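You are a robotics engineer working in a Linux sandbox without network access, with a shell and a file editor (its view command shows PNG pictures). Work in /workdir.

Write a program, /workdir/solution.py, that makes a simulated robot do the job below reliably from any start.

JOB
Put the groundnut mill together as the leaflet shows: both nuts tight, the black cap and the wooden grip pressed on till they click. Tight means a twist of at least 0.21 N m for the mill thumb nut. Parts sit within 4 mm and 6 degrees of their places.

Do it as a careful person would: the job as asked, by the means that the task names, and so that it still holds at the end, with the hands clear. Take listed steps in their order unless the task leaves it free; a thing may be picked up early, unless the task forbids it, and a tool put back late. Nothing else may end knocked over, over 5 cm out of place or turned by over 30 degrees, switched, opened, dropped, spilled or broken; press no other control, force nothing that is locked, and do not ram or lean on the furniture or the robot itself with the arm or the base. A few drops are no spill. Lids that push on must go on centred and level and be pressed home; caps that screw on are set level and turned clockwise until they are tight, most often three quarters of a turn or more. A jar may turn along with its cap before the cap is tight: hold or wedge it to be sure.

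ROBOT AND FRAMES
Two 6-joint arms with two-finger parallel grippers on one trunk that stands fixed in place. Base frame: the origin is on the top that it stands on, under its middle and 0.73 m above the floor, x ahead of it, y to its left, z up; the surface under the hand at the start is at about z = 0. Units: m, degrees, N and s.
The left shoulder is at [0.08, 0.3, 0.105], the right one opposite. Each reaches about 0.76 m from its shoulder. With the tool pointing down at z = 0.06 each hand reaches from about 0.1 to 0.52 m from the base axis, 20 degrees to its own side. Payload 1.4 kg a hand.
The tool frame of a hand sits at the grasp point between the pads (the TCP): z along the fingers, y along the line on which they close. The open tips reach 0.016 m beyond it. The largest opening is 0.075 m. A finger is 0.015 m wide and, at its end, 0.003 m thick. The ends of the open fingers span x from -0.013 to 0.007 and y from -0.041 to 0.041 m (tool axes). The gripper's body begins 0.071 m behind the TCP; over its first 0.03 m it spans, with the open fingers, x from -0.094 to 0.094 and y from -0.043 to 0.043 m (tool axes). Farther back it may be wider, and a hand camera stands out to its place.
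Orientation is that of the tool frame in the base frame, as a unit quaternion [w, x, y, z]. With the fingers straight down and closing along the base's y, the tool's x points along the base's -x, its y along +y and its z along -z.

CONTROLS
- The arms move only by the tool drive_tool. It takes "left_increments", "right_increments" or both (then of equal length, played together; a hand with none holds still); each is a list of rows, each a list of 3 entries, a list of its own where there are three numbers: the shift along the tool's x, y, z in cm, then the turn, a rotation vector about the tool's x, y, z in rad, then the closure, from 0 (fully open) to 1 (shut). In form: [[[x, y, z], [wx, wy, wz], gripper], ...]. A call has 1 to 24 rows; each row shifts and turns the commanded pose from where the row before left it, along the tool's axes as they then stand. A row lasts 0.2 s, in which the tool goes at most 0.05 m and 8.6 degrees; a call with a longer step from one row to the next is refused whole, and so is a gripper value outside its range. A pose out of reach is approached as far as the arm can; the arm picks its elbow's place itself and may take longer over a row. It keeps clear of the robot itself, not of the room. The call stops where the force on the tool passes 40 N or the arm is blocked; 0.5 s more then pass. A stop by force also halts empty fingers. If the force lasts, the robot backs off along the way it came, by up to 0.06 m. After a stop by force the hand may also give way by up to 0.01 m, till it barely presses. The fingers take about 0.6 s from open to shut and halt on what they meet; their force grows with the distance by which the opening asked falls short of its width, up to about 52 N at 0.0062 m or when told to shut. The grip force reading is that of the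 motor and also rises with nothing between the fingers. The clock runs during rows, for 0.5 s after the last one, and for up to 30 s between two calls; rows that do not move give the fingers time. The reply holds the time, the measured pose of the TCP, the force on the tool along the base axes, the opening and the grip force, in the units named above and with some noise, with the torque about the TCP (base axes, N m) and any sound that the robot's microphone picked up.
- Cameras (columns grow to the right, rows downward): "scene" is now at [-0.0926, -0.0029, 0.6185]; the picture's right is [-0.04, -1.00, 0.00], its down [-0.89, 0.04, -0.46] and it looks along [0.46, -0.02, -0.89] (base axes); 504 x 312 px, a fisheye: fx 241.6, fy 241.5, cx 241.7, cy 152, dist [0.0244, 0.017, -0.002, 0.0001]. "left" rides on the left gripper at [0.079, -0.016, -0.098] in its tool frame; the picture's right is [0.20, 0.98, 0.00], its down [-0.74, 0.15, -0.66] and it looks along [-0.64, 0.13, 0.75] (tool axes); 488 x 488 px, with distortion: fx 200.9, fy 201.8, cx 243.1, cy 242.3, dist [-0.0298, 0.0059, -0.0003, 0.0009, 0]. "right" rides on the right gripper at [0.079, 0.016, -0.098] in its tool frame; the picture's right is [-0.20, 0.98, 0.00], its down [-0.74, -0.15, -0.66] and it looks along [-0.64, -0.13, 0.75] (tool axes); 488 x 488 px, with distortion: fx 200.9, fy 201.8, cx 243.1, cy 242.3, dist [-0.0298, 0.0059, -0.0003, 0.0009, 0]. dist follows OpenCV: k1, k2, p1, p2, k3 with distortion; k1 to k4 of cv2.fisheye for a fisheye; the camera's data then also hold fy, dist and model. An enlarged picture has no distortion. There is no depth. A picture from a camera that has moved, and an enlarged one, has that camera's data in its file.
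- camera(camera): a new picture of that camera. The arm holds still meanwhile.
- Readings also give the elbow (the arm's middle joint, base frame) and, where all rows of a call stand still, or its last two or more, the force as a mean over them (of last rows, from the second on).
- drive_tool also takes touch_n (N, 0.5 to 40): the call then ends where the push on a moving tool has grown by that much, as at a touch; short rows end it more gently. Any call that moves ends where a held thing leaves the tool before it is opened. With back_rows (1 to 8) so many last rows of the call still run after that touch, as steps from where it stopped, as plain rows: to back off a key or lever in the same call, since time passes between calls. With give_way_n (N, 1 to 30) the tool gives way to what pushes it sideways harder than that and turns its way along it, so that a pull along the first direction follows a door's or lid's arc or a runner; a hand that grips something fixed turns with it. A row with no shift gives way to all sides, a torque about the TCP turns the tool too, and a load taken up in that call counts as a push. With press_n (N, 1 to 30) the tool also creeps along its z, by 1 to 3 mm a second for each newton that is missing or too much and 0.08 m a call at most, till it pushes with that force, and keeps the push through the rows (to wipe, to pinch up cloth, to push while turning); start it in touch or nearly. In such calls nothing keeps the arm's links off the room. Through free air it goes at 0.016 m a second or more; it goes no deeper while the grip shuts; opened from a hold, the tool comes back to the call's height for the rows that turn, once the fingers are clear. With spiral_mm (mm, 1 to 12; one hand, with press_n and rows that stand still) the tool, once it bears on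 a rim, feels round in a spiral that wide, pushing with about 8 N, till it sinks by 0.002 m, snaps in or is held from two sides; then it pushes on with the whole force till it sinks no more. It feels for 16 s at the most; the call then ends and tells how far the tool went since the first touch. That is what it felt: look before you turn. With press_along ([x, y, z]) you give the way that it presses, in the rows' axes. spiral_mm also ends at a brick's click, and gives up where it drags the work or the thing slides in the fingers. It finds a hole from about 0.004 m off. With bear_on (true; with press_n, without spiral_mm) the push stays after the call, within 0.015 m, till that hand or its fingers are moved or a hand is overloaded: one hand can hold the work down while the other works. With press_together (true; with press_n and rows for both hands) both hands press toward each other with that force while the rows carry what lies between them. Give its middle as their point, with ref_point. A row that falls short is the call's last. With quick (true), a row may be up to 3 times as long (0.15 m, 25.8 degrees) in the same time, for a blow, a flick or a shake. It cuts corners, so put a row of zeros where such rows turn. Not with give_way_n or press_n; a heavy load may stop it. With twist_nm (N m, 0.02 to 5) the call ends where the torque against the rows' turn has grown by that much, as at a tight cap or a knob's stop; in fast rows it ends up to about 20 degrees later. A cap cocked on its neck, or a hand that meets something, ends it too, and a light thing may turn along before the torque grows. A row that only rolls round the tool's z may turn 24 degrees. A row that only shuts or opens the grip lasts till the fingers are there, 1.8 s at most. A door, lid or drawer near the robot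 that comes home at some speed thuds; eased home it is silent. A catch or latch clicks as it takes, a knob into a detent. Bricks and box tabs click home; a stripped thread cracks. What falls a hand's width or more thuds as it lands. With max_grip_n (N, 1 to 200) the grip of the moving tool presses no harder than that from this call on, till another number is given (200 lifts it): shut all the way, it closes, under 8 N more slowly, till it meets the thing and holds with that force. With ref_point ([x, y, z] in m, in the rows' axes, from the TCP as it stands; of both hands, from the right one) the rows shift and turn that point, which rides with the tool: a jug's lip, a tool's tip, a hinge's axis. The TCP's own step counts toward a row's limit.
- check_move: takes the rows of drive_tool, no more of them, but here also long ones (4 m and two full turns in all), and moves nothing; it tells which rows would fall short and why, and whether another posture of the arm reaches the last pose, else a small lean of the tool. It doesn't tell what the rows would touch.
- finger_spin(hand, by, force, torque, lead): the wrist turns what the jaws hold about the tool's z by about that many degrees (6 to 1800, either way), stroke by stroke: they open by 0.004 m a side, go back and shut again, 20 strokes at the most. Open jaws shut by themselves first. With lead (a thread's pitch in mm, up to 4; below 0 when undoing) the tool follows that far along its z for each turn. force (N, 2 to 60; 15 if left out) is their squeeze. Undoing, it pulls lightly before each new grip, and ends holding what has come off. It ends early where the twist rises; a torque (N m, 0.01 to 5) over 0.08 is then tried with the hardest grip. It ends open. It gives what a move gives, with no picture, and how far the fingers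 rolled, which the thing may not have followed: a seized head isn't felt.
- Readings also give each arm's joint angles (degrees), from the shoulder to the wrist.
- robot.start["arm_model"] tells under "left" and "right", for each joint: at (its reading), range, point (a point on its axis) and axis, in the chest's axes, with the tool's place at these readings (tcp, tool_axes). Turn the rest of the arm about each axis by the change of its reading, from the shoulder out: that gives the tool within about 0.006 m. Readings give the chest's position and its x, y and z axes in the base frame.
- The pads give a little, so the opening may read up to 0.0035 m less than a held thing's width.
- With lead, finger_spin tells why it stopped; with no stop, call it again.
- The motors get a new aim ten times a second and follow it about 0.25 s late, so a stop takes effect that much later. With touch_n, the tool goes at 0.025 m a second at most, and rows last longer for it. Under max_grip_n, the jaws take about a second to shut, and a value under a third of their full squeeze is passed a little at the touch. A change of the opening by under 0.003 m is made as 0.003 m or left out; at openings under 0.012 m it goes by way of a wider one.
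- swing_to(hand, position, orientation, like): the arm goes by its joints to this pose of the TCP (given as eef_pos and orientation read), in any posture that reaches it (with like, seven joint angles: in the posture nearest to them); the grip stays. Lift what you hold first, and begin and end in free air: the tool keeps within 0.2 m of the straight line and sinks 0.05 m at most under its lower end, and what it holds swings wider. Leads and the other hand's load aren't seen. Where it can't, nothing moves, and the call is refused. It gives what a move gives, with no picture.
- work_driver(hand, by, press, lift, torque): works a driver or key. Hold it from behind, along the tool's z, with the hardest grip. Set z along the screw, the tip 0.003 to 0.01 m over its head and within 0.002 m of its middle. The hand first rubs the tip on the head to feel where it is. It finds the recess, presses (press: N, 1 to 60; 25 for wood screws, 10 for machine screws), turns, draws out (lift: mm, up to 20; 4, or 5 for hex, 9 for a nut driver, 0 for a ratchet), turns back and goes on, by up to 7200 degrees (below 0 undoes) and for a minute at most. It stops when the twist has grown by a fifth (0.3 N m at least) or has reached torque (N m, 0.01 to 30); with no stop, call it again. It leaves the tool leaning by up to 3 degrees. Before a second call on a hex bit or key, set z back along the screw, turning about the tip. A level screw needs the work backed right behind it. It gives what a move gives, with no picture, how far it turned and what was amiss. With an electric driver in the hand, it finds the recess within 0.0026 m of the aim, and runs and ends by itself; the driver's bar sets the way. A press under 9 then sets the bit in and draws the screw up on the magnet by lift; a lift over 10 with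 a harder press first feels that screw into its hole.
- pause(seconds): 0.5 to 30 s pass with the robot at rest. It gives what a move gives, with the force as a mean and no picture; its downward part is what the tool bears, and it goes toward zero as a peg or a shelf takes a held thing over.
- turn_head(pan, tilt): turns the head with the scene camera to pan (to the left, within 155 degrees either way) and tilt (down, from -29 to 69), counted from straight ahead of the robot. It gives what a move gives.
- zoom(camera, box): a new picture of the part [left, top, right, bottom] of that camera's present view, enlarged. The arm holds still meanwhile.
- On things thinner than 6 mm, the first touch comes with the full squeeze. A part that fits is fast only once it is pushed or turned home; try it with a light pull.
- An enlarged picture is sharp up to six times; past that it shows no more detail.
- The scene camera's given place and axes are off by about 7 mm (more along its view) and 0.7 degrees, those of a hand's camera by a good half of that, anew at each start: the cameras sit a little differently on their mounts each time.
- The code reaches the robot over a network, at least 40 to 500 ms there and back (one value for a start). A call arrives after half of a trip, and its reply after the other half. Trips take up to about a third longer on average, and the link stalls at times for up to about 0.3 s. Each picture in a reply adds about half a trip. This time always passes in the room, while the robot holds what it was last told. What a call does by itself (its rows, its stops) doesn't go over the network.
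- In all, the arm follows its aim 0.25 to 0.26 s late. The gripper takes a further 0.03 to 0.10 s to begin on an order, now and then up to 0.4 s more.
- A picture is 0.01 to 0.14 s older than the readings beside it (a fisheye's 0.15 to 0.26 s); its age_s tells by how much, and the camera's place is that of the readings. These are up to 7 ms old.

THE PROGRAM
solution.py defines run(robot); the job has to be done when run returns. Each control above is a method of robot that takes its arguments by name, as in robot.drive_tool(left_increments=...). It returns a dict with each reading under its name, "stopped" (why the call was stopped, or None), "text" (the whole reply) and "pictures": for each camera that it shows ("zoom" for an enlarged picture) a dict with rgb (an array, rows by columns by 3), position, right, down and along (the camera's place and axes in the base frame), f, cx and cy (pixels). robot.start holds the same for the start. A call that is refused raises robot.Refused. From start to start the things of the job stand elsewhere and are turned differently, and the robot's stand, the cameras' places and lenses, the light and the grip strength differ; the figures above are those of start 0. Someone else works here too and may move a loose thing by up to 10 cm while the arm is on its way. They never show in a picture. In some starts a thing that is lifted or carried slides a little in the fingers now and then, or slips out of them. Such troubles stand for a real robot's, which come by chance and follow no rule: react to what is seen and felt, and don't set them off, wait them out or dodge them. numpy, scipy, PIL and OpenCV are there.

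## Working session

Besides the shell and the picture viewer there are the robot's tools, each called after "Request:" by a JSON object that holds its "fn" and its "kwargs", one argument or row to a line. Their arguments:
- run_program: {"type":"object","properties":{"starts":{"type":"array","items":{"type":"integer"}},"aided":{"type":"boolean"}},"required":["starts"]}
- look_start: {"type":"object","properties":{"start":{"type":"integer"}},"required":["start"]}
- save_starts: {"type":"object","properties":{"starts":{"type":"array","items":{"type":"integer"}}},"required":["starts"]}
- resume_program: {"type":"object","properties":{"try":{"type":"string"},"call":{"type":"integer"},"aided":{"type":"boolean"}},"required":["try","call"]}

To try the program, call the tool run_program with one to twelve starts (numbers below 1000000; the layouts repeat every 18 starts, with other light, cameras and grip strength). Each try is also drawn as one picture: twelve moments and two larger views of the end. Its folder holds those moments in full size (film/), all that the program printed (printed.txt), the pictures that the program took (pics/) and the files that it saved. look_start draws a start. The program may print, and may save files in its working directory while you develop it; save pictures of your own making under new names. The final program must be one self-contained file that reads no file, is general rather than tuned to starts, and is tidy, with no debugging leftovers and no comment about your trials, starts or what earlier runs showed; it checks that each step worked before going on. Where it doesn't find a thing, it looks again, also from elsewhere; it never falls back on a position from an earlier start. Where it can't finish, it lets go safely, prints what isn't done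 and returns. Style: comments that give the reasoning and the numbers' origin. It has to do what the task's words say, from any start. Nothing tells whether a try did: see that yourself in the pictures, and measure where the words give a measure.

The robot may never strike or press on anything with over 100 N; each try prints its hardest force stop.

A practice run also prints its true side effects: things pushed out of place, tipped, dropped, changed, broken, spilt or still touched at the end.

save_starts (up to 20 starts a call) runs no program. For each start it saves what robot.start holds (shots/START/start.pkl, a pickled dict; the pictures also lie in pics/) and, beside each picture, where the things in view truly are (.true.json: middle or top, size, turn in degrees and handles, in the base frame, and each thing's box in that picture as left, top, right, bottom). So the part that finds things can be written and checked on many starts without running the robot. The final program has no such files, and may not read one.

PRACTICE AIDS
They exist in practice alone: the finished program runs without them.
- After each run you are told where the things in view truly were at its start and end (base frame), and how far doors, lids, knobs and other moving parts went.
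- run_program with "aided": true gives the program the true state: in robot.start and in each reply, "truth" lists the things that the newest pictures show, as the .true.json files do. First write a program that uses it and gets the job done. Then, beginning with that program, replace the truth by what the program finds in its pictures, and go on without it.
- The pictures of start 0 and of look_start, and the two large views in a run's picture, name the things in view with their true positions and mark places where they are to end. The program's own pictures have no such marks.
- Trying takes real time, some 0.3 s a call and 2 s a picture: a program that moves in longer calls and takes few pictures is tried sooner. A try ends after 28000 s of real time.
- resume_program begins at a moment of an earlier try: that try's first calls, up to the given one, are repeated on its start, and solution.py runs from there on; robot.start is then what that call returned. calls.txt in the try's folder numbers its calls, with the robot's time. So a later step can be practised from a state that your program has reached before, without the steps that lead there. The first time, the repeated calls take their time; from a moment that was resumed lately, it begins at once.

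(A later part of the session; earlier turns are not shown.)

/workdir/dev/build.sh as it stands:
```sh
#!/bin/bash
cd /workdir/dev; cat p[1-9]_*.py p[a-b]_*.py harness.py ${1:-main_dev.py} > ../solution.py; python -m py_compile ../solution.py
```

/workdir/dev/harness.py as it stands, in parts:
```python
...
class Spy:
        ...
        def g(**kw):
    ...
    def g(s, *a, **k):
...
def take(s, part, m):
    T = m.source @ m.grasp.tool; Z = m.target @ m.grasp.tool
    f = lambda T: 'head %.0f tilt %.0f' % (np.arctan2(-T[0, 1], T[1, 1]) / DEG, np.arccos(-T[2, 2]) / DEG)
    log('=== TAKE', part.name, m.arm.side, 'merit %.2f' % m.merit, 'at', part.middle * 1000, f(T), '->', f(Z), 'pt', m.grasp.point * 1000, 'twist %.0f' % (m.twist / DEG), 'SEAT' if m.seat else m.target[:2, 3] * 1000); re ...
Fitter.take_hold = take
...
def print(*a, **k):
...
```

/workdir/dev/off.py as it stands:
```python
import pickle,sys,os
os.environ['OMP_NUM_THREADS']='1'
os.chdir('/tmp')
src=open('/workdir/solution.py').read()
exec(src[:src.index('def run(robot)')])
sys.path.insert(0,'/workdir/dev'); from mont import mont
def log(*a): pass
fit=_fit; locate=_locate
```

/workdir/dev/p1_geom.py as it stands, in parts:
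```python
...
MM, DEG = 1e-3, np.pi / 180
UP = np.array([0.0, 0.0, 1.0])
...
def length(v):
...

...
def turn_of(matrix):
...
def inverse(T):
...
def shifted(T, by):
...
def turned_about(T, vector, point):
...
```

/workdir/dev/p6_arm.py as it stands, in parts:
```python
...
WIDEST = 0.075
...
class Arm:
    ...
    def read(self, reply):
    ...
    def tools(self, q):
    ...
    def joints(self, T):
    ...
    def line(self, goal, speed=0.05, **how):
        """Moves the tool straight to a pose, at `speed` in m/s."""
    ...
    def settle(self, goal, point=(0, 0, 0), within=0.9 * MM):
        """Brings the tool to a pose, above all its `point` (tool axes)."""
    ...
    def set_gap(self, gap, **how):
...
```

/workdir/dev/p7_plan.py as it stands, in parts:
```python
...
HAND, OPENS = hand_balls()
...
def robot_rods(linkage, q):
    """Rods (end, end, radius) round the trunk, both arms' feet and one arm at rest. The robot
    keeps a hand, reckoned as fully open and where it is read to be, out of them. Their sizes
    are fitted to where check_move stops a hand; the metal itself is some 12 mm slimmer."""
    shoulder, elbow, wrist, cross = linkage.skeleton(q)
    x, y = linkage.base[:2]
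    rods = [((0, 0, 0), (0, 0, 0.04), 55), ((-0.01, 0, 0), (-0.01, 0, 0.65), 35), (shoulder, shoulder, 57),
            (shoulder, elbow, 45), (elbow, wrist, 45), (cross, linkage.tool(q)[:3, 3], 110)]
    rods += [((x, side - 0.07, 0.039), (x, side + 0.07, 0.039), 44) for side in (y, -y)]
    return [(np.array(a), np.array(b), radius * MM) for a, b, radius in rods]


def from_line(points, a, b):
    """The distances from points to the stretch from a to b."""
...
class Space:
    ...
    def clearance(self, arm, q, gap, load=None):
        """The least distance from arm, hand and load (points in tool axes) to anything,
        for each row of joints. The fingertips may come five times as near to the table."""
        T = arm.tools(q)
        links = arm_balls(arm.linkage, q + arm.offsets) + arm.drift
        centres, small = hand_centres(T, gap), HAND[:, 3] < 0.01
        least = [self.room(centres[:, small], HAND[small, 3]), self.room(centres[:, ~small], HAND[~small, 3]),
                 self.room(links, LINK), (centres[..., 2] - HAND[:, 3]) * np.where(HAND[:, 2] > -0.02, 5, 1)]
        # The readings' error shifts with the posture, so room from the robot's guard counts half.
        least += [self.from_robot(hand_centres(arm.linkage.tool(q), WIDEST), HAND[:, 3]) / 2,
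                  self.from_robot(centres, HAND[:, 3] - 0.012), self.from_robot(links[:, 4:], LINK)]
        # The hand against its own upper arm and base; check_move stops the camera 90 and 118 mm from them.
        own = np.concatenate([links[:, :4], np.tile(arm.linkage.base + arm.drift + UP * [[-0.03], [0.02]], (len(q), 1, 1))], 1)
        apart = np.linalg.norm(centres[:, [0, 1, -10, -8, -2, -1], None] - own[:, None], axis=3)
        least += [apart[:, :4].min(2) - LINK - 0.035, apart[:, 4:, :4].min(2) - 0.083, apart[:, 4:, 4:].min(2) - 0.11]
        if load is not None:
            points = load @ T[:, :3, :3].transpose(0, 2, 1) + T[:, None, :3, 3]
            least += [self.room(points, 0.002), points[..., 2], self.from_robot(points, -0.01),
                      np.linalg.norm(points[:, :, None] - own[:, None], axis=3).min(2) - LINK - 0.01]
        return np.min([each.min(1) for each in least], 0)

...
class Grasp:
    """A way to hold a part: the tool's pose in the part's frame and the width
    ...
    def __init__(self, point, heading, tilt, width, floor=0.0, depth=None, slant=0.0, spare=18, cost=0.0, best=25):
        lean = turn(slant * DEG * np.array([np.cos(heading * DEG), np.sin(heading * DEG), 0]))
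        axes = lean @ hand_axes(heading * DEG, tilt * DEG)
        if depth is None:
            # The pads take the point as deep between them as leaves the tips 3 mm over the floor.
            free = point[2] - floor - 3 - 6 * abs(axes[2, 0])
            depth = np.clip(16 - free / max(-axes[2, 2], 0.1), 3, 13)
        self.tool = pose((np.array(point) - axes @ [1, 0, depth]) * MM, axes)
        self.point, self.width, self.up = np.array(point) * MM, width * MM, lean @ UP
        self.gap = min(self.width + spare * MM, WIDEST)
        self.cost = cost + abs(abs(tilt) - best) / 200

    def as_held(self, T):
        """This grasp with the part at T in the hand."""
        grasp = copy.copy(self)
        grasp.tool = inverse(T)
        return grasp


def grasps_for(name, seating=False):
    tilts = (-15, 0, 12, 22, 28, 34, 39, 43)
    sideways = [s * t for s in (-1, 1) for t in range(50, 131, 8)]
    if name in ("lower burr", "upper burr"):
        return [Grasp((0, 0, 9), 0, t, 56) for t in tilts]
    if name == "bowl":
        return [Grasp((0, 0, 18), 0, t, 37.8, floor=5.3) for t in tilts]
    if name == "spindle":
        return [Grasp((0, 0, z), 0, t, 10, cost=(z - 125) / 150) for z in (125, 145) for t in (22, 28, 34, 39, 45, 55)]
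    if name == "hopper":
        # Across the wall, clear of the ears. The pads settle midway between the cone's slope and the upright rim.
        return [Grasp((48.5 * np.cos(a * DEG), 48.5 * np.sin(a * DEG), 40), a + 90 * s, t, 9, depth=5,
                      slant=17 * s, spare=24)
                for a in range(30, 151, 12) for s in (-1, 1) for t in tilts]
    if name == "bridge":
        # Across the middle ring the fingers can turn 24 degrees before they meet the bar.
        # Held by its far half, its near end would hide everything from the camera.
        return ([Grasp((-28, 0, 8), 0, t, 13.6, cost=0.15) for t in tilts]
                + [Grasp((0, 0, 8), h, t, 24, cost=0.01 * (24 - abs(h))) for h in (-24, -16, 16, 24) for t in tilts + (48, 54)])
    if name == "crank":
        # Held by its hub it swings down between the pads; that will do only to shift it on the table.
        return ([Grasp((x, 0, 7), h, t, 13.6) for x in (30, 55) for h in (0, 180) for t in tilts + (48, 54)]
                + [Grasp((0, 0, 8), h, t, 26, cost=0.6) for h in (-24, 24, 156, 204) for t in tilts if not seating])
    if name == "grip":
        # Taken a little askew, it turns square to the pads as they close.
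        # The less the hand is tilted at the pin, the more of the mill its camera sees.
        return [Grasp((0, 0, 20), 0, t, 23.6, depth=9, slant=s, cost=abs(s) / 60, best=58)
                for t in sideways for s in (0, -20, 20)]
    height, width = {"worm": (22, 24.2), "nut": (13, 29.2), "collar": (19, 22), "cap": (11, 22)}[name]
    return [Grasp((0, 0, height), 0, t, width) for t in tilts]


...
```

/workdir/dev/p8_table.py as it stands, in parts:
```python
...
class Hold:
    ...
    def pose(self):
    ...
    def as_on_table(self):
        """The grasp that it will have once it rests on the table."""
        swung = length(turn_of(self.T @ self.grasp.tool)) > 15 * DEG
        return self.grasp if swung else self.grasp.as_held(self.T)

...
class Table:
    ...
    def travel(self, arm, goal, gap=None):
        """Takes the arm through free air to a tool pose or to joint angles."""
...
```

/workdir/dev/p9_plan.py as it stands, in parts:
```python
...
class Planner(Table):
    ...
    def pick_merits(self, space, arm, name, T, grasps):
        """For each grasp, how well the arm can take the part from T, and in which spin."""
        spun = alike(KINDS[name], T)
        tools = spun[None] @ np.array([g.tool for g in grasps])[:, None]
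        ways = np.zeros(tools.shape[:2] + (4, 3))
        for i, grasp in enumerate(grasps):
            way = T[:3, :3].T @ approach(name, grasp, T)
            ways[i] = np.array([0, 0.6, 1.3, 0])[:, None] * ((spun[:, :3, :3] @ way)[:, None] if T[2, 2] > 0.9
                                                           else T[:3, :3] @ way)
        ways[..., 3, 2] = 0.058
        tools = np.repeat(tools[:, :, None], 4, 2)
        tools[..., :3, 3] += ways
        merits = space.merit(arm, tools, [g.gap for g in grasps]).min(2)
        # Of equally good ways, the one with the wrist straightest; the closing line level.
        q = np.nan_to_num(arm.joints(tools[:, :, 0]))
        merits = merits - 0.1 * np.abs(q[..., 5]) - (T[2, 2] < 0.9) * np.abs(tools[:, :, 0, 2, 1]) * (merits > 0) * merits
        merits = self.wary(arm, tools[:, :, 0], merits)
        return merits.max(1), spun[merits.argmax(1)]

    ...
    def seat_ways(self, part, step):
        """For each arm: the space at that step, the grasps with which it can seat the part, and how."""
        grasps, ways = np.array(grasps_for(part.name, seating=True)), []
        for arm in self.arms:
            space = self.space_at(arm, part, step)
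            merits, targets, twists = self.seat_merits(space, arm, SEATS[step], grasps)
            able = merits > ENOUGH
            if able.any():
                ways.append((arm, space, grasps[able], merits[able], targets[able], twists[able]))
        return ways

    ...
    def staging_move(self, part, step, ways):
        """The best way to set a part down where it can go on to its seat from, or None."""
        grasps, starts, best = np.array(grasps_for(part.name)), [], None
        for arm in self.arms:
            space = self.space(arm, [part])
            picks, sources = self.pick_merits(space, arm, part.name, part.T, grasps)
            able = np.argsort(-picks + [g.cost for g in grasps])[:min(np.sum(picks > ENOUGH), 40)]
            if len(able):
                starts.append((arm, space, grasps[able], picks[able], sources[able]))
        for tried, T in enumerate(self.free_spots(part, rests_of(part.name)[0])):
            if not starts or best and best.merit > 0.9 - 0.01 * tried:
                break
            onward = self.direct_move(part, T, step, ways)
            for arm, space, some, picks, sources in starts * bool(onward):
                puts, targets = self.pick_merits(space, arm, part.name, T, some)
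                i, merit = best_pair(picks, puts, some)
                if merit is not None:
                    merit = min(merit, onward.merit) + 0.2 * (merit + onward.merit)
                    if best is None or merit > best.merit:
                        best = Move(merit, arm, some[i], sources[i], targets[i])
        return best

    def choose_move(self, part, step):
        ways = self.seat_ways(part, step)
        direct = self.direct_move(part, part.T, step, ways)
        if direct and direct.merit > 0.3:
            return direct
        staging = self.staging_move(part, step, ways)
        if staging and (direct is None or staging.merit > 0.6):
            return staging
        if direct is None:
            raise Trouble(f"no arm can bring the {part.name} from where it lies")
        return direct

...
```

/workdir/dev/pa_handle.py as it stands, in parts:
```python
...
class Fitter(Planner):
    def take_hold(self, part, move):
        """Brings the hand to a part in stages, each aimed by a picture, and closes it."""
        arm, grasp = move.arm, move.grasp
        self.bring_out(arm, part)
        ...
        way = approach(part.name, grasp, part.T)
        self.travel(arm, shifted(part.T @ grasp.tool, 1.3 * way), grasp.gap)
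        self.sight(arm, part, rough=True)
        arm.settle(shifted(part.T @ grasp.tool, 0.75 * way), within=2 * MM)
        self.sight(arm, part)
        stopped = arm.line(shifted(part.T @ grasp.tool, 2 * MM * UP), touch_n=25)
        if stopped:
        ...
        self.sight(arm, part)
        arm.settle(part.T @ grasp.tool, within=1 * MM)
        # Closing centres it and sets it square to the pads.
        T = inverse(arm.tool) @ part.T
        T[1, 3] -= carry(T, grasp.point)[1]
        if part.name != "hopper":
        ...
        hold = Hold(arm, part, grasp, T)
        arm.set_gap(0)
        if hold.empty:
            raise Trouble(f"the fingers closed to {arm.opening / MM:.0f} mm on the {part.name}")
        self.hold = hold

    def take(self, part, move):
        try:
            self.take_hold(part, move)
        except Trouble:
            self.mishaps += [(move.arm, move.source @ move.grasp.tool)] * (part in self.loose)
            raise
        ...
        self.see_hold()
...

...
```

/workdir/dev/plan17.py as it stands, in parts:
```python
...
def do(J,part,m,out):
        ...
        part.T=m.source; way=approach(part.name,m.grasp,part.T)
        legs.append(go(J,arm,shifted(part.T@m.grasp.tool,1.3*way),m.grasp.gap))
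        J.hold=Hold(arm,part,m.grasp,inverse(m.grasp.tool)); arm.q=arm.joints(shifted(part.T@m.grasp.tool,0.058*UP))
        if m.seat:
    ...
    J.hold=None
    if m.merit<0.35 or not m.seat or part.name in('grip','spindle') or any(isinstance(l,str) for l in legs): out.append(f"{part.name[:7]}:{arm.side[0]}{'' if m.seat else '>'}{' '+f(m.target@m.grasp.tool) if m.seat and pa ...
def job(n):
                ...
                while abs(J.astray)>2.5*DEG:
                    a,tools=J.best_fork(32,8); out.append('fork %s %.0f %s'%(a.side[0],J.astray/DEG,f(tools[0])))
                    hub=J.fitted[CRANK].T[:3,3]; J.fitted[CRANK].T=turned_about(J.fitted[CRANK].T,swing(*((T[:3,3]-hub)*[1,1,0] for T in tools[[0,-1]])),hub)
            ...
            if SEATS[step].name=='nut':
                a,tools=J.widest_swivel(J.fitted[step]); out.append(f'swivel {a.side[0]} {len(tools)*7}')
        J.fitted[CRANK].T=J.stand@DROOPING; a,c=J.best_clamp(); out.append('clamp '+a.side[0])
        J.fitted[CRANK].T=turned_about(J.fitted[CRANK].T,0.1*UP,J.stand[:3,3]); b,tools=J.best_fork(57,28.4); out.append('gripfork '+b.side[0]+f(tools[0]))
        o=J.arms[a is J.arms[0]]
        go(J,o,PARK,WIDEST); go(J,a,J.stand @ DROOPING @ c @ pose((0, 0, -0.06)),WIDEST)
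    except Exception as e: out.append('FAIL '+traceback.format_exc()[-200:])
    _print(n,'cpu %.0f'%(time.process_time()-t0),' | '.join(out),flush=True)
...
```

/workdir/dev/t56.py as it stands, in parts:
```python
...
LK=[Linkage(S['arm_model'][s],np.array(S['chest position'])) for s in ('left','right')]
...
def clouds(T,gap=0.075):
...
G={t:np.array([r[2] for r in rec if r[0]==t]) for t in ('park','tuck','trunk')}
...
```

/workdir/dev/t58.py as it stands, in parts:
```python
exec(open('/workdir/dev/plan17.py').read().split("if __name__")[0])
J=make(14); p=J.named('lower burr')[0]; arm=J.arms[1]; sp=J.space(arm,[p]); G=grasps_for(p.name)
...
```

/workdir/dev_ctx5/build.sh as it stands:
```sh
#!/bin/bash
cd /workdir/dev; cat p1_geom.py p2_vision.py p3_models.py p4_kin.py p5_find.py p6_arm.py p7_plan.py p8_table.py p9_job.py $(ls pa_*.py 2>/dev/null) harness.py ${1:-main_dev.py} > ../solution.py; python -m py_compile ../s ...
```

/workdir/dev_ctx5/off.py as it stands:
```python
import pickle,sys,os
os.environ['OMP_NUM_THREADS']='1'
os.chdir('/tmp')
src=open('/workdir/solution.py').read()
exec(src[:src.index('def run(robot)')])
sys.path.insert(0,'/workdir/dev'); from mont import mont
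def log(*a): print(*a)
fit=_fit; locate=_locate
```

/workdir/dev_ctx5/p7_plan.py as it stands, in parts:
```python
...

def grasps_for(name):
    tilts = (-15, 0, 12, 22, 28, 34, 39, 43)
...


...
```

```bash
cd /workdir/dev; cat > t59.py <<'EOF'
exec(open('/workdir/dev/t56.py').read().split("T=G['trunk']; P=")[0])
for tag in ('park','tuck','trunk'):
    q=[r[1] for r in rec if r[0]==tag][0]; rods=robot_rods(LK[0],q); P=clouds(G[tag])
    D=np.array([(from_line(P,a,b)-HAND[:,3]).min(1)-r for a,b,r in rods])*1000; who=D.argmin(0)
    print(tag,np.round(q/DEG),{int(k):(int((who==k).sum()),np.percentile(D.min(0)[who==k],[5,50,95]).round().tolist()) for k in np.unique(who)})
    if tag!='trunk':
        sh=rods[2][0]; d=np.linalg.norm(P-sh,axis=2)-HAND[:,3]
        sel=np.flatnonzero((who==2)|(who==3))
        for i in sel[::max(len(sel)//14,1)]: k=d[i].argmin(); print('   ',int(d[i,k]*1000),(HAND[k,:3]*1000).astype(int),((P[i,k]-sh)*1000).astype(int),int(D[6,i]),int(D[3,i]),[r[3] for r in rec if r[0]==tag][i][:30])
EOF
python t59.py
```

```text
[0.06 0.3  0.06] [0.02 0.1 ] [ 43.99   0.06 166.28]
[ 10.39  76.41  36.94  35.1   78.74  37.77   2.8   49.85  40.69  -2.34  21.01  38.28 -10.96   6.79]
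park [-9.52 -4.82 -0.47  3.07  5.36] [87  0 81  7  8  1]
tuck [-13.5   -2.52   0.26   4.32   7.58] [96  2 21 11  1  1]
trunk [-18.87  -6.53   0.06  10.28  17.24] [  0   0   0   0 116  57]
14 park [(-21, 120, 43, 'shoulder'), (-25, 60, 34, 'shoulder'), (-26, 110, 43, 'shoulder'), (-26, 70, 34, 'shoulder')]
14 tuck [(15, 120, 43, 'plate'), (11, 110, 43, 'shoulder'), (10, 120, 39, 'shoulder'), (8, 110, 39, 'shoulder')]
10 park [(14, 150, 43, 'plate'), (8, 150, 39, 'shoulder'), (7, 140, 43, 'plate'), (5, 140, 39, 'plate')]
10 tuck [(14, 150, 43, 'plate'), (12, 150, 39, 'plate'), (7, 140, 43, 'plate'), (5, 140, 39, 'plate')]
16 park [(5, 130, 43, 'shoulder'), (-2, 120, 43, 'shoulder'), (-8, 110, 43, 'shoulder'), (-9, 120, 39, 'shoulder')]
16 tuck [(29, 130, 43, 'plate'), (26, 120, 43, 'plate'), (25, 120, 39, 'plate'), (25, 110, 43, 'plate')]
park [ -0. 130.  75.  40.   0.   0.] {0: (8, [-15.0, -5.0, -1.0]), 1: (1, [-17.0, -17.0, -17.0]), 2: (88, [-10.0, -6.0, -1.0]), 3: (7, [-9.0, -7.0, -5.0]), 6: (80, [-12.0, 1.0, 4.0])}
    54 [-57  28 -84] [70 -1 -5] 20 9  the other arm
    48 [ 3  1 13] [  7 -41  27] 51 0  the other arm
    53 [-24   4 -11] [ 16 -57   9] 3 8  the other arm
    50 [-24   4 -11] [ 35 -43   6] 17 5  the other arm
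    56 [-54 -10 -40] [ 23 -53  34] 4 -5  the other arm
    47 [3 3 0] [44 -4 26] 60 2  the other arm
    49 [-2  1 13] [ 14 -44  23] 46 3  the other arm
    54 [-82 -12 -59] [ 39 -54  12] 4 9  the robot's body
    52 [-2 -1 13] [ 46 -26  10] 41 7  the other arm
    51 [-30  12 -59] [ 50 -37 -19] 3 6  the other arm
    50 [-24   4 -11] [ 27 -49  -9] 8 5  the other arm
    65 [-9 -2  7] [ 28 -57  24] 35 -9  the other arm
    57 [-82 -12 -59] [ 15 -69  -5] 0 12  the robot's body
    54 [-82  12 -59] [68  7  2] 25 9  the other arm
    51 [-82  12 -59] [ 61 -20  -2] 24 6  the other arm
    49 [-56  12 -59] [62  1 11] 38 4  the other arm
tuck [-170.   70.   35.    1.   -1.   -1.] {0: (1, [-16.0, -16.0, -16.0]), 1: (1, [-31.0, -31.0, -31.0]), 2: (35, [-8.0, -6.0, 1.0]), 3: (8, [-9.0, -5.0, 2.0]), 6: (87, [-9.0, 0.0, 4.0])}
    52 [ 3  1 13] [ 24 -44  20] 39 5  the other arm
    59 [-82  12 -59] [ 72 -12   2] 2 14  the robot's body
    56 [-82  12 -59] [ 63 -28   7] 0 11  the robot's body
    63 [  2   4 -11] [ 54 -22  38] 52 4  the other arm
    52 [-9  2  7] [ 35 -37  20] 29 -3  the other arm
    49 [-82  12 -59] [ 52 -19  28] 3 3  the robot's body
    51 [ 3  1 13] [ 46 -17  20] 44 3  the other arm
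    56 [-2  1 13] [  2 -57  13] 31 -8  the other arm
    51 [-82  12 -59] [ 61 -18  -5] 3 6  the robot's body
    49 [-15   3   0] [-28 -43 -15] 0 -7  the other arm
    62 [-2 -1 13] [ 50 -33  23] 32 -3  the other arm
    49 [-54  10 -40] [61  0  1] 2 4  the robot's body
    53 [ -4  12 -59] [ 58 -29 -13] 0 8  the robot's body
    50 [-82  12 -59] [ 51 -22  30] 0 3  the robot's body
    51 [-2  1 13] [ 33 -37  19] 36 5  the other arm
trunk [ -0. 130.  75.  40.   0.   0.] {0: (80, [-21.0, -3.0, 2.0]), 1: (92, [-43.0, -22.0, -4.0]), 7: (1, [-25.0, -25.0, -25.0])}
```

```bash
cd /workdir/dev; cat > ed.py <<'EOF'
def sub(f,a,b,n=1):
    s=open(f).read(); assert s.count(a)>=1,(f,a[:60]); open(f,'w').write(s.replace(a,b,n))
def between(f,a,b,new):
    s=open(f).read(); i=s.index(a); j=s.index(b,i) if b else len(s); open(f,'w').write(s[:i]+new+s[j:])
EOF
python - <<'EOF'
from ed import *
f='p7_plan.py'
sub(f,"(shoulder, shoulder, 57),\n            (shoulder, elbow, 45), (elbow, wrist, 45)","(shoulder, shoulder, 52),\n            (shoulder, elbow, 42), (elbow, wrist, 42)")
sub(f,"HAND[:, 3]) / 2,\n","HAND[:, 3]) / 2 + 2 * MM,\n")
sub(f,"self.tool = pose((np.array(point) - axes @ [1, 0, depth]) * MM, axes)","self.tool = self.start = pose((np.array(point) - axes @ [1, 0, depth]) * MM, axes)")
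sub(f,'''        grasp.tool = inverse(T)
        return grasp
''','''        grasp.tool = grasp.start = inverse(T)
        return grasp

    def askew(self, degrees=(0, 0, 0), aside=0):
        """This grasp begun turned (about the part's axes) or some millimetres aside, for where
        the hand cannot get at the part squarely. The closing pads bring the part into line."""
        grasp = copy.copy(self)
        grasp.start = turned_about(self.tool, np.array(degrees) * DEG, self.point) @ pose((0, aside * MM, 0))
        grasp.gap = min(self.gap + 0.2 * MM * length(degrees), WIDEST)
        grasp.cost += length(degrees) / 100 + abs(aside) / 25
        return grasp
''')
sub(f,"return [Grasp((0, 0, 9), 0, t, 56) for t in tilts]","return [Grasp((0, 0, 9), 0, t, 56).askew(aside=aside) for t in tilts for aside in (0, -5, 5)]")
between(f,"        # Held by its hub it swings",'    height, width = {','''        return [Grasp((x, 0, 7), h, t, 13.6).askew((0, 0, a))
                for x in (30, 55) for h in (0, 180) for t in tilts + (48, 54) for a in (0, -14, 14, -28, 28)]
    if name == "grip":  # the less the hand is tilted at the pin, the more of the mill its camera sees
        return [Grasp((0, 0, 20), 0, t, 23.6, depth=9, best=58).askew((a, 0, 0)) for t in sideways for a in (0, -20, 20)]
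''')
sub(f,'def grasps_for(name, seating=False):','def grasps_for(name):')
f='p9_plan.py'
sub(f,"grasps_for(part.name, seating=True)","grasps_for(part.name)")
sub(f,"tools = spun[None] @ np.array([g.tool for g in grasps])[:, None]","tools = spun[None] @ np.array([g.start for g in grasps])[:, None]")
sub(f,"self.pick_merits(space, arm, part.name, T, some)","self.pick_merits(space, arm, part.name, T, [g.as_held(inverse(g.tool)) for g in some])")
sub(f,"if staging and (direct is None or staging.merit > 0.6):","if staging and (direct is None or staging.merit > direct.merit + 0.35):")
f='pa_handle.py'
sub(f,"self.travel(arm, shifted(part.T @ grasp.tool, 1.3 * way), grasp.gap)","self.travel(arm, shifted(part.T @ grasp.start, 1.3 * way), grasp.gap)")
sub(f,"arm.settle(shifted(part.T @ grasp.tool, 0.75 * way)","arm.settle(shifted(part.T @ grasp.start, 0.75 * way)")
sub(f,"arm.line(shifted(part.T @ grasp.tool, 2 * MM * UP)","arm.line(shifted(part.T @ grasp.start, 2 * MM * UP)")
sub(f,"arm.settle(part.T @ grasp.tool, within=1 * MM)","arm.settle(part.T @ grasp.start, within=1 * MM)")
sub(f,"T = inverse(arm.tool) @ part.T\n","T = inverse(arm.tool) @ part.T @ grasp.start @ inverse(grasp.tool)\n")
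sub(f,'''        arm.set_gap(0)
        if hold.empty:
''','''        arm.set_gap(0)
        for attempt in range(3):
            if arm.opening > grasp.width + 1 * MM:  # it has jammed askew; each new bite turns it further
                arm.set_gap(arm.opening + 5 * MM)
                arm.set_gap(0)
        if hold.empty:
''')
sub(f,"move.source @ move.grasp.tool)]","move.source @ move.grasp.start)]")
sub('p8_table.py',"return self.grasp if swung else self.grasp.as_held(self.T)","return self.grasp.as_held(inverse(self.grasp.tool) if swung else self.T)")
sub('harness.py',"T = m.source @ m.grasp.tool;","T = m.source @ m.grasp.start;")
sub('harness.py',"'twist %.0f' % (m.twist / DEG),","'twist %.0f' % (m.twist / DEG), 'skew %.0f' % (length(turn_of(inverse(m.grasp.start) @ m.grasp.tool)) / DEG),")
f='plan17.py'
sub(f,"shifted(part.T@m.grasp.tool,1.3*way)","shifted(part.T@m.grasp.start,1.3*way)")
sub(f,"arm.q=arm.joints(shifted(part.T@m.grasp.tool,0.058*UP))","arm.q=arm.joints(shifted(part.T@m.grasp.start,0.058*UP))")
sub(f,"part.name in('grip','spindle') or","part.name in('grip','crank') or")
sub(f,"if m.seat and part.name in('grip','spindle') else ''}","if m.seat and part.name in('grip',) else ''}{' skew%.0f'%(length(turn_of(inverse(m.grasp.start)@m.grasp.tool))/DEG) if np.abs(m.grasp.start-m.grasp.tool).max()>1e-6 else ''}")
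sub(f,"out.append(f'swivel {a.side[0]} {len(tools)*7}')","out+=[f'swivel {a.side[0]} {len(tools)*7}']*(len(tools)<10)")
sub(f,"out.append('fork %s %.0f %s'%(a.side[0],J.astray/DEG,f(tools[0])))","out+=['fork %s %.0f'%(a.side[0],J.astray/DEG)]*(abs(J.astray)>0.15)")
sub(f,"; out.append('gripfork '+b.side[0]+f(tools[0]))","")
sub(f,"; out.append('clamp '+a.side[0])","")
sub(f,"traceback.format_exc()[-200:]","str(e)")
EOF
./build.sh && time python plan17.py 2>&1 | sed 's/missing \[\] | //' | cut -c1-420
```

```text
[ 0.61 -0.26  0.01]
0 cpu 32 missing ['grip'] | crank:l 0.62 | fork r -112 | fork l -31 | grip:r h161 t50 0.48
1 cpu 33 nut:r> 1.26 | crank:l 0.81 | grip:r h0 t90 0.73
3 cpu 34 bridge:r> 0.90 | crank:l skew14 0.48 | fork r -85 | grip:r h20 t106 0.55
2 cpu 39 crank:l 0.80 | fork l 46 | grip:l> skew20 0.54 | grip:r h0 t82 0.71
6 cpu 26 crank:r 0.78 | fork r -58 | grip:l h-160 t66 0.55
4 cpu 35 crank:l skew14 0.47 | cap:l 0.81 TUCK | fork r -93 | grip:r h-0 t98 0.64
7 cpu 28 crank:l 0.82 | grip:r h-0 t82 0.72
8 cpu 33 EARLY | worm:l> 0.98 | bridge:r> 0.93 | swivel l 63 | crank:l skew14 0.67 | fork l 49 | grip:r h0 t82 skew20 0.37
9 cpu 26 crank:l 0.86 | fork r 22 | grip:r h30 t82 0.77
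10 cpu 41 upper b:r> 1.32 | bridge:l> 0.37 | bridge:l> 0.59 | bridge:l 0.34 | crank:l 0.74 | fork l -93 | fork l -16 | grip:l h0 t82 skew20 0.44
11 cpu 27 crank:l skew14 0.65 | fork l 39 | grip:r h19 t58 0.83
12 cpu 33 nut:r> 1.34 | crank:l 0.82 | fork l 44 | grip:r h1 t58 0.79
13 cpu 35 collar:r> 0.91 | crank:l skew14 0.67 | fork l 22 | grip:l h-0 t98 0.65
15 cpu 36 nut:r> 1.37 | crank:l skew28 0.34 | fork r -108 | fork l -16 | grip:r h-0 t82 0.70
14 cpu 59 lower b:r> skew0 0.28 TUCK | hopper:l 0.32 | bridge:r> 0.40 | bridge:l 0.17 | crank:l skew14 0.57 | fork l -100 | fork l -16 | grip:r> skew20 0.27 | grip:l h-0 t58 0.82
16 cpu 39 worm:r> 1.04 TUCK | hopper:l> 1.01 | bridge:l 0.32 | nut:r> 1.37 | crank:l skew28 0.48 | fork l 64 | grip:l h0 t90 0.70
17 cpu 28 crank:l 0.82 | fork l 22 | grip:r h-1 t74 0.74
real	5m2.270s
user	9m38.204s
sys	0m6.733s
```

Request:
{"fn": "run_program", "kwargs": {
  "starts": [14,15,16,2,3,8,10,4],
  "aided": true
}}

```text
start 14: the program ran to its end; ended at 1951 s after 1057 calls; force stops 0; side effects: none; picture: runs/036_start14/film.png
truly, at the start (base frame, m): paste bowl middle [0.393, 0.515, 0.017], turned -100.0 degrees; mill spindle middle [0.513, 0.026, 0.1], turned -86.0 degrees; lower burr middle [0.164, 0.291, 0.008], turned 143.0 degrees; upper burr middle [0.34, -0.036, 0.011], turned 85.0 degrees; feed worm middle [0.302, 0.309, 0.017], turned 28.0 degrees; mill hopper middle [0.211, 0.494, 0.026], turned 160.0 degrees; bridge bar middle [0.258, 0.181, 0.007], turned -83.0 degrees; spacer collar middle [0.506, 0.15, 0.015], turned -162.0 degrees; mill crank middle [0.539, 0.272, 0.021], turned -98.0 degrees; mill thumb nut middle [0.398, 0.099, 0.01], turned -83.0 degrees; mill thumb nut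 middle [0.347, 0.038, 0.01], turned -113.0 degrees; spindle cap middle [0.322, 0.089, 0.01], turned -83.0 degrees; crank grip middle [0.607, -0.064, 0.014], turned -96.0 degrees; mill stand middle [0.405, 0.27, 0.089], turned -90.0 degrees; burner crown middle [0.475, -0.23, 0.011], turned -90.0 degrees; one-ring cooker middle [0.448, -0.42, 0.04], turned -90.0 degrees
truly, at the end (base frame, m): paste bowl middle [0.405, 0.27, 0.047], turned -140.0 degrees; mill spindle middle [0.404, 0.269, 0.124], turned 30.0 degrees; lower burr middle [0.405, 0.27, 0.07], turned 145.0 degrees; upper burr middle [0.405, 0.27, 0.088], turned 125.0 degrees; feed worm middle [0.404, 0.27, 0.115], turned 56.0 degrees; mill hopper middle [0.405, 0.27, 0.12], turned 90.0 degrees; bridge bar middle [0.404, 0.27, 0.153], turned -90.0 degrees; spacer collar middle [0.404, 0.269, 0.175], turned -159.0 degrees; mill crank middle [0.403, 0.222, 0.209], turned -90.0 degrees; mill thumb nut middle [0.405, 0.342, 0.169], turned -71.0 degrees; mill thumb nut middle [0.404, 0.198, 0.169], turned -134.0 degrees; spindle cap middle [0.403, 0.268, 0.216], turned 19.0 degrees; crank grip middle [0.404, 0.174, 0.229], turned 154.0 degrees
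139 the upper burr has slipped out of the fingers; 330 the bridge has slipped out of the fingers; 921 the grip is not where it was; DONE

start 15: the program ran to its end; ended at 1862 s after 898 calls; force stops 9, the hardest at 49 N; side effects: none; picture: runs/036_start15/film.png
truly, at the start (base frame, m): paste bowl middle [0.517, 0.312, 0.017], turned -89.0 degrees; mill spindle middle [0.453, -0.172, 0.1], turned -88.0 degrees; lower burr middle [0.253, -0.071, 0.008], turned 175.0 degrees; upper burr middle [0.164, -0.179, 0.011], turned -93.0 degrees; feed worm middle [0.28, 0.068, 0.017], turned -163.0 degrees; mill hopper middle [0.23, 0.296, 0.026], turned 126.0 degrees; bridge bar middle [0.211, 0.083, 0.007], turned 78.0 degrees; spacer collar middle [0.459, -0.091, 0.015], turned 156.0 degrees; mill crank middle [0.541, 0.099, 0.021], turned 65.0 degrees; mill thumb nut middle [0.553, -0.153, 0.01], turned 99.0 degrees; mill thumb nut middle [0.538, -0.031, 0.01], turned -51.0 degrees; spindle cap middle [0.395, -0.078, 0.01], turned -127.0 degrees; crank grip middle [0.3, -0.226, 0.014], turned -170.0 degrees; little burner cap middle [0.475, -0.335, 0.008], turned -90.0 degrees; square pan support middle [0.32, -0.385, 0.023], turned -90.0 degrees; spindle holder middle [0.453, -0.172, 0.023], turned -88.0 degrees
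truly, at the end (base frame, m): paste bowl middle [0.405, 0.071, 0.047], turned -109.0 degrees; mill spindle middle [0.405, 0.07, 0.124], turned 29.0 degrees; lower burr middle [0.405, 0.071, 0.07], turned -147.0 degrees; upper burr middle [0.405, 0.07, 0.088], turned -32.0 degrees; feed worm middle [0.405, 0.07, 0.115], turned 168.0 degrees; mill hopper middle [0.405, 0.071, 0.12], turned 90.0 degrees; bridge bar middle [0.405, 0.07, 0.153], turned 90.0 degrees; spacer collar middle [0.406, 0.069, 0.175], turned -169.0 degrees; mill crank middle [0.403, 0.023, 0.209], turned -93.0 degrees; mill thumb nut middle [0.405, 0.142, 0.169], turned 162.0 degrees; mill thumb nut middle [0.405, -0.002, 0.169], turned -48.0 degrees; spindle cap middle [0.406, 0.069, 0.216], turned -59.0 degrees; crank grip middle [0.401, -0.025, 0.23], turned 163.0 degrees; mill stand middle [0.405, 0.07, 0.089], turned -90.0 degrees; leaflet middle [0.698, 0.084, 0.133], turned -91.0 degrees; spindle holder middle [0.452, -0.172, 0.023], turned -88.0 degrees
823 the cap does not click; 859 the cap does not click; 897 the cap does not click; FAILED at 13

start 16: the program ran to its end; ended at 1658 s after 800 calls; force stops 0; side effects: none; picture: runs/036_start16/film.png
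truly, at the start (base frame, m): paste bowl middle [0.415, 0.504, 0.017], turned -118.0 degrees; mill spindle middle [0.43, 0.064, 0.1], turned -70.0 degrees; lower burr middle [0.177, 0.112, 0.008], turned 53.0 degrees; upper burr middle [0.288, 0.095, 0.011], turned 27.0 degrees; feed worm middle [0.169, 0.279, 0.017], turned -91.0 degrees; mill hopper middle [0.206, 0.495, 0.026], turned -24.0 degrees; bridge bar middle [0.292, 0.275, 0.007], turned -81.0 degrees; spacer collar middle [0.528, 0.136, 0.015], turned -143.0 degrees; mill crank middle [0.524, 0.315, 0.021], turned -91.0 degrees; mill thumb nut middle [0.393, -0.042, 0.01], turned -53.0 degrees; mill thumb nut middle [0.194, 0.227, 0.01], turned 147.0 degrees; spindle cap middle [0.177, 0.006, 0.01], turned -103.0 degrees; crank grip middle [0.265, -0.005, 0.014], turned 112.0 degrees; mill stand middle [0.405, 0.27, 0.089], turned -90.0 degrees; burner crown middle [0.475, -0.23, 0.011], turned -90.0 degrees; one-ring cooker middle [0.448, -0.42, 0.04], turned -90.0 degrees
truly, at the end (base frame, m): paste bowl middle [0.404, 0.27, 0.047], turned -147.0 degrees; mill spindle middle [0.405, 0.269, 0.124], turned 32.0 degrees; lower burr middle [0.405, 0.27, 0.07], turned -166.0 degrees; upper burr middle [0.405, 0.27, 0.088], turned -22.0 degrees; feed worm middle [0.405, 0.27, 0.115], turned -90.0 degrees; mill hopper middle [0.405, 0.27, 0.12], turned -90.0 degrees; bridge bar middle [0.406, 0.27, 0.153], turned -90.0 degrees; spacer collar middle [0.406, 0.269, 0.175], turned -145.0 degrees; mill crank middle [0.406, 0.223, 0.209], turned -89.0 degrees; mill thumb nut middle [0.405, 0.342, 0.169], turned -24.0 degrees; mill thumb nut middle [0.405, 0.198, 0.169], turned 139.0 degrees; spindle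 cap middle [0.405, 0.268, 0.216], turned 21.0 degrees; crank grip middle [0.407, 0.175, 0.229], turned -179.0 degrees
28 there is no free way for the left arm; 28 there is no free way for the left arm; 143 the upper burr is not where it was; 190 the left arm was stopped on its way: it was out of reach; DONE

start 2: the program ran to its end; ended at 2211 s after 976 calls; force stops 0; side effects: none; picture: runs/036_start2/film.png
truly, at the start (base frame, m): paste bowl middle [0.54, 0.321, 0.017], turned -179.0 degrees; mill spindle middle [0.471, -0.21, 0.1], turned -88.0 degrees; lower burr middle [0.226, -0.094, 0.008], turned 85.0 degrees; upper burr middle [0.132, 0.038, 0.011], turned 76.0 degrees; feed worm middle [0.406, 0.242, 0.017], turned -34.0 degrees; mill hopper middle [0.228, 0.261, 0.026], turned -3.0 degrees; bridge bar middle [0.246, 0.108, 0.007], turned -56.0 degrees; spacer collar middle [0.492, -0.099, 0.015], turned 168.0 degrees; mill crank middle [0.519, 0.035, 0.021], turned -82.0 degrees; mill thumb nut middle [0.484, 0.223, 0.01], turned -9.0 degrees; mill thumb nut middle [0.301, -0.038, 0.01], turned 126.0 degrees; spindle cap middle [0.302, -0.127, 0.01], turned -158.0 degrees; crank grip middle [0.091, -0.136, 0.013], turned 83.0 degrees; little burner cap middle [0.475, -0.335, 0.008], turned -90.0 degrees; spindle holder middle [0.471, -0.21, 0.023], turned -88.0 degrees; square pan support middle [0.32, -0.385, 0.023], turned -90.0 degrees
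truly, at the end (base frame, m): paste bowl middle [0.404, 0.07, 0.047], turned 151.0 degrees; lower burr middle [0.405, 0.07, 0.07], turned 135.0 degrees; upper burr middle [0.405, 0.07, 0.088], turned 135.0 degrees; feed worm middle [0.405, 0.07, 0.115], turned -13.0 degrees; mill hopper middle [0.405, 0.07, 0.12], turned -89.0 degrees; bridge bar middle [0.405, 0.07, 0.153], turned -90.0 degrees; spacer collar middle [0.406, 0.07, 0.175], turned 162.0 degrees; mill crank middle [0.408, 0.023, 0.209], turned -88.0 degrees; mill thumb nut middle [0.405, 0.142, 0.169], turned -40.0 degrees; mill thumb nut middle [0.405, -0.002, 0.169], turned 81.0 degrees; spindle cap middle [0.406, 0.069, 0.216], turned 174.0 degrees; crank grip middle [0.409, -0.025, 0.229], turned -173.0 degrees
DONE

start 3: the program ran to its end; ended at 1090 s after 504 calls; force stops 0; side effects: none; picture: runs/036_start3/film.png
truly, at the start (base frame, m): paste bowl middle [0.472, 0.343, 0.017], turned -78.0 degrees; mill spindle middle [0.49, -0.079, 0.1], turned -95.0 degrees; lower burr middle [0.313, -0.049, 0.008], turned -95.0 degrees; upper burr middle [0.185, -0.014, 0.011], turned -85.0 degrees; feed worm middle [0.282, 0.119, 0.017], turned 10.0 degrees; mill hopper middle [0.295, 0.369, 0.026], turned -179.0 degrees; bridge bar middle [0.223, 0.22, 0.007], turned 137.0 degrees; spacer collar middle [0.409, -0.097, 0.015], turned 131.0 degrees; mill crank middle [0.517, 0.055, 0.021], turned 73.0 degrees; mill thumb nut middle [0.57, -0.194, 0.01], turned -109.0 degrees; mill thumb nut middle [0.367, -0.185, 0.01], turned 74.0 degrees; spindle cap middle [0.417, -0.195, 0.01], turned -77.0 degrees; crank grip middle [0.492, -0.198, 0.014], turned -99.0 degrees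; little burner cap middle [0.475, -0.285, 0.008], turned -90.0 degrees; square pan support middle [0.32, -0.335, 0.023], turned -90.0 degrees; burner crown middle [0.475, -0.38, 0.011], turned -90.0 degrees
truly, at the end (base frame, m): paste bowl middle [0.406, 0.121, 0.047], turned -98.0 degrees; lower burr middle [0.405, 0.121, 0.07], turned -67.0 degrees; upper burr middle [0.405, 0.121, 0.088], turned -42.0 degrees; feed worm middle [0.404, 0.12, 0.115], turned -24.0 degrees; mill hopper middle [0.405, 0.12, 0.12], turned 90.0 degrees; bridge bar middle [0.406, 0.12, 0.153], turned 90.0 degrees; spacer collar middle [0.405, 0.121, 0.175], turned 150.0 degrees; mill crank middle [0.509, 0.037, 0.021], turned 76.0 degrees; mill thumb nut middle [0.405, 0.048, 0.169], turned -93.0 degrees; mill thumb nut middle [0.405, 0.192, 0.169], turned 100.0 degrees; spindle cap middle [0.417, -0.195, 0.01], turned -77.0 degrees; crank grip middle [0.492, -0.198, 0.014], turned -99.0 degrees
490 the crank has slipped out of the fingers; 491 there is no free way for the left arm; 492 there is no free way for the left arm; 493 there is no free way for the left arm; 494 there is no free way for the left arm; 504 there is no room for the left arm where it is to go; 504 there is no free way for the left arm; 504 there is no free way for the left arm; 504 there is no free way for the left arm; 504 there is no free way for the left arm; FAILED at 10

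start 8: the program ran to its end; ended at 2030 s after 846 calls; force stops 0; side effects: none; picture: runs/036_start8/film.png
truly, at the start (base frame, m): paste bowl middle [0.485, 0.282, 0.017], turned -143.0 degrees; mill spindle middle [0.525, -0.12, 0.1], turned -95.0 degrees; lower burr middle [0.198, 0.106, 0.008], turned 29.0 degrees; upper burr middle [0.204, -0.15, 0.011], turned 6.0 degrees; feed worm middle [0.498, 0.041, 0.017], turned -94.0 degrees; mill hopper middle [0.22, 0.269, 0.026], turned 58.0 degrees; bridge bar middle [0.22, -0.013, 0.007], turned 20.0 degrees; spacer collar middle [0.358, -0.201, 0.015], turned -161.0 degrees; mill crank middle [0.547, 0.088, 0.021], turned -88.0 degrees; mill thumb nut middle [0.415, -0.187, 0.01], turned 92.0 degrees; mill thumb nut middle [0.438, -0.091, 0.01], turned -77.0 degrees; spindle cap middle [0.295, -0.208, 0.01], turned -94.0 degrees; crank grip middle [0.507, -0.226, 0.014], turned 69.0 degrees; little burner cap middle [0.475, -0.335, 0.008], turned -90.0 degrees; square pan support middle [0.32, -0.385, 0.023], turned -90.0 degrees; burner crown middle [0.475, -0.43, 0.011], turned -90.0 degrees
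truly, at the end (base frame, m): paste bowl middle [0.406, 0.071, 0.047], turned -174.0 degrees; lower burr middle [0.405, 0.07, 0.07], turned 128.0 degrees; upper burr middle [0.405, 0.07, 0.088], turned 43.0 degrees; feed worm middle [0.405, 0.07, 0.115], turned -88.0 degrees; mill hopper middle [0.405, 0.07, 0.12], turned -90.0 degrees; bridge bar middle [0.406, 0.07, 0.153], turned 90.0 degrees; spacer collar middle [0.406, 0.07, 0.175], turned -144.0 degrees; mill crank middle [0.406, 0.023, 0.209], turned -92.0 degrees; mill thumb nut middle [0.405, -0.002, 0.169], turned 82.0 degrees; mill thumb nut middle [0.405, 0.142, 0.169], turned -84.0 degrees; spindle cap middle [0.407, 0.069, 0.216], turned -68.0 degrees; crank grip middle [0.405, -0.024, 0.229], turned -82.0 degrees
714 the left hand's camera does not make out the stand; DONE

start 10: the program ran to its end; ended at 2334 s after 1168 calls; force stops 0; side effects: ml crank is still touched; picture: runs/036_start10/film.png
truly, at the start (base frame, m): paste bowl middle [0.463, 0.531, 0.017], turned 78.0 degrees; mill spindle middle [0.521, 0.027, 0.1], turned -80.0 degrees; lower burr middle [0.23, 0.159, 0.008], turned 179.0 degrees; upper burr middle [0.204, 0.249, 0.011], turned 75.0 degrees; feed worm middle [0.404, -0.02, 0.017], turned 65.0 degrees; mill hopper middle [0.157, 0.476, 0.026], turned 85.0 degrees; bridge bar middle [0.232, 0.33, 0.007], turned -172.0 degrees; spacer collar middle [0.221, 0.038, 0.015], turned -146.0 degrees; mill crank middle [0.458, 0.415, 0.021], turned 172.0 degrees; mill thumb nut middle [0.306, 0.104, 0.01], turned -126.0 degrees; mill thumb nut middle [0.53, 0.113, 0.01], turned 22.0 degrees; spindle cap middle [0.198, -0.018, 0.01], turned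 143.0 degrees; crank grip middle [0.084, 0.116, 0.013], turned 175.0 degrees; mill stand middle [0.405, 0.27, 0.089], turned -90.0 degrees; burner crown middle [0.475, -0.23, 0.011], turned -90.0 degrees; one-ring cooker middle [0.448, -0.42, 0.04], turned -90.0 degrees
truly, at the end (base frame, m): paste bowl middle [0.406, 0.27, 0.047], turned 48.0 degrees; mill spindle middle [0.406, 0.27, 0.124], turned -58.0 degrees; lower burr middle [0.405, 0.27, 0.07], turned 127.0 degrees; upper burr middle [0.405, 0.27, 0.088], turned 108.0 degrees; feed worm middle [0.406, 0.27, 0.115], turned 133.0 degrees; mill hopper middle [0.405, 0.269, 0.12], turned 90.0 degrees; bridge bar middle [0.406, 0.27, 0.153], turned -90.0 degrees; spacer collar middle [0.407, 0.27, 0.175], turned -87.0 degrees; mill crank middle [0.435, 0.256, 0.268], turned 156.0 degrees; mill thumb nut middle [0.405, 0.198, 0.169], turned -123.0 degrees; mill thumb nut middle [0.405, 0.342, 0.169], turned 90.0 degrees; spindle cap middle [0.198, -0.018, 0.01], turned 143.0 degrees; crank grip middle [0.084, 0.116, 0.013], turned 175.0 degrees; mill stand middle [0.405, 0.27, 0.089], turned -90.0 degrees; leaflet middle [0.678, 0.305, 0.133], turned -92.0 degrees; spindle holder middle [0.522, 0.027, 0.023], turned -80.0 degrees
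184 the left arm was stopped on its way: stopped in row 24 (left; 188 the hopper is not where it was; 253 the bridge is not where it was; 700 the crank does not go on; 779 the crank does not go on; 858 the crank does not go on; 912 the crank does not go on; 976 the crank does not go on; 1026 the crank does not go on; 1039 the crank is not where it was; 1056 the crank is not where it was; 1119 a move would leave the arm's reach; 1167 the crank does not go over the hexagon; FAILED at 10

start 4: the program ran to its end; ended at 466 s after 291 calls; force stops 0; side effects: none; picture: runs/036_start4/film.png
truly, at the start (base frame, m): paste bowl middle [0.406, 0.247, 0.017], turned -85.0 degrees; mill spindle middle [0.471, -0.175, 0.1], turned -87.0 degrees; lower burr middle [0.302, -0.255, 0.008], turned 0.0 degrees; upper burr middle [0.394, -0.276, 0.011], turned 158.0 degrees; feed worm middle [0.228, -0.092, 0.017], turned 117.0 degrees; mill hopper middle [0.24, 0.256, 0.026], turned 4.0 degrees; bridge bar middle [0.159, 0.137, 0.007], turned 158.0 degrees; spacer collar middle [0.07, -0.036, 0.015], turned -109.0 degrees; mill crank middle [0.488, 0.044, 0.021], turned 75.0 degrees; mill thumb nut middle [0.24, 0.001, 0.01], turned 78.0 degrees; mill thumb nut middle [0.359, -0.124, 0.01], turned -127.0 degrees; spindle cap middle [0.184, -0.225, 0.01], turned -28.0 degrees; crank grip middle [0.476, -0.071, 0.014], turned -129.0 degrees; little burner cap middle [0.425, -0.385, 0.008], turned -90.0 degrees; spindle holder middle [0.471, -0.175, 0.023], turned -87.0 degrees; burner crown middle [0.425, -0.48, 0.011], turned -90.0 degrees
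truly, at the end (base frame, m): paste bowl middle [0.355, 0.02, 0.047], turned -99.0 degrees; mill spindle middle [0.355, 0.021, 0.124], turned -60.0 degrees; lower burr middle [0.354, 0.021, 0.07], turned 31.0 degrees; upper burr middle [0.354, 0.021, 0.088], turned -150.0 degrees; feed worm middle [0.355, 0.02, 0.115], turned 153.0 degrees; mill hopper middle [0.477, 0.279, 0.036], turned -11.0 degrees; bridge bar middle [0.159, 0.137, 0.007], turned 158.0 degrees; spacer collar middle [0.07, -0.036, 0.015], turned -109.0 degrees; mill crank middle [0.488, 0.044, 0.021], turned 75.0 degrees; mill thumb nut middle [0.24, 0.001, 0.01], turned 78.0 degrees; mill thumb nut middle [0.359, -0.124, 0.01], turned -127.0 degrees; spindle cap middle [0.184, -0.225, 0.01], turned -28.0 degrees; crank grip middle [0.476, -0.071, 0.014], turned -129.0 degrees
175 the worm has slipped out of the fingers; 220 the hopper is not where it was; 241 the left arm was stopped on its way: stopped in row 9 (left ; 249 the hopper does not show; 255 the hopper does not show; 261 the hopper does not show; 267 the hopper does not show; 273 the hopper does not show; 279 the hopper does not show; 285 the hopper does not show; 291 the hopper does not show; FAILED at 5
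```

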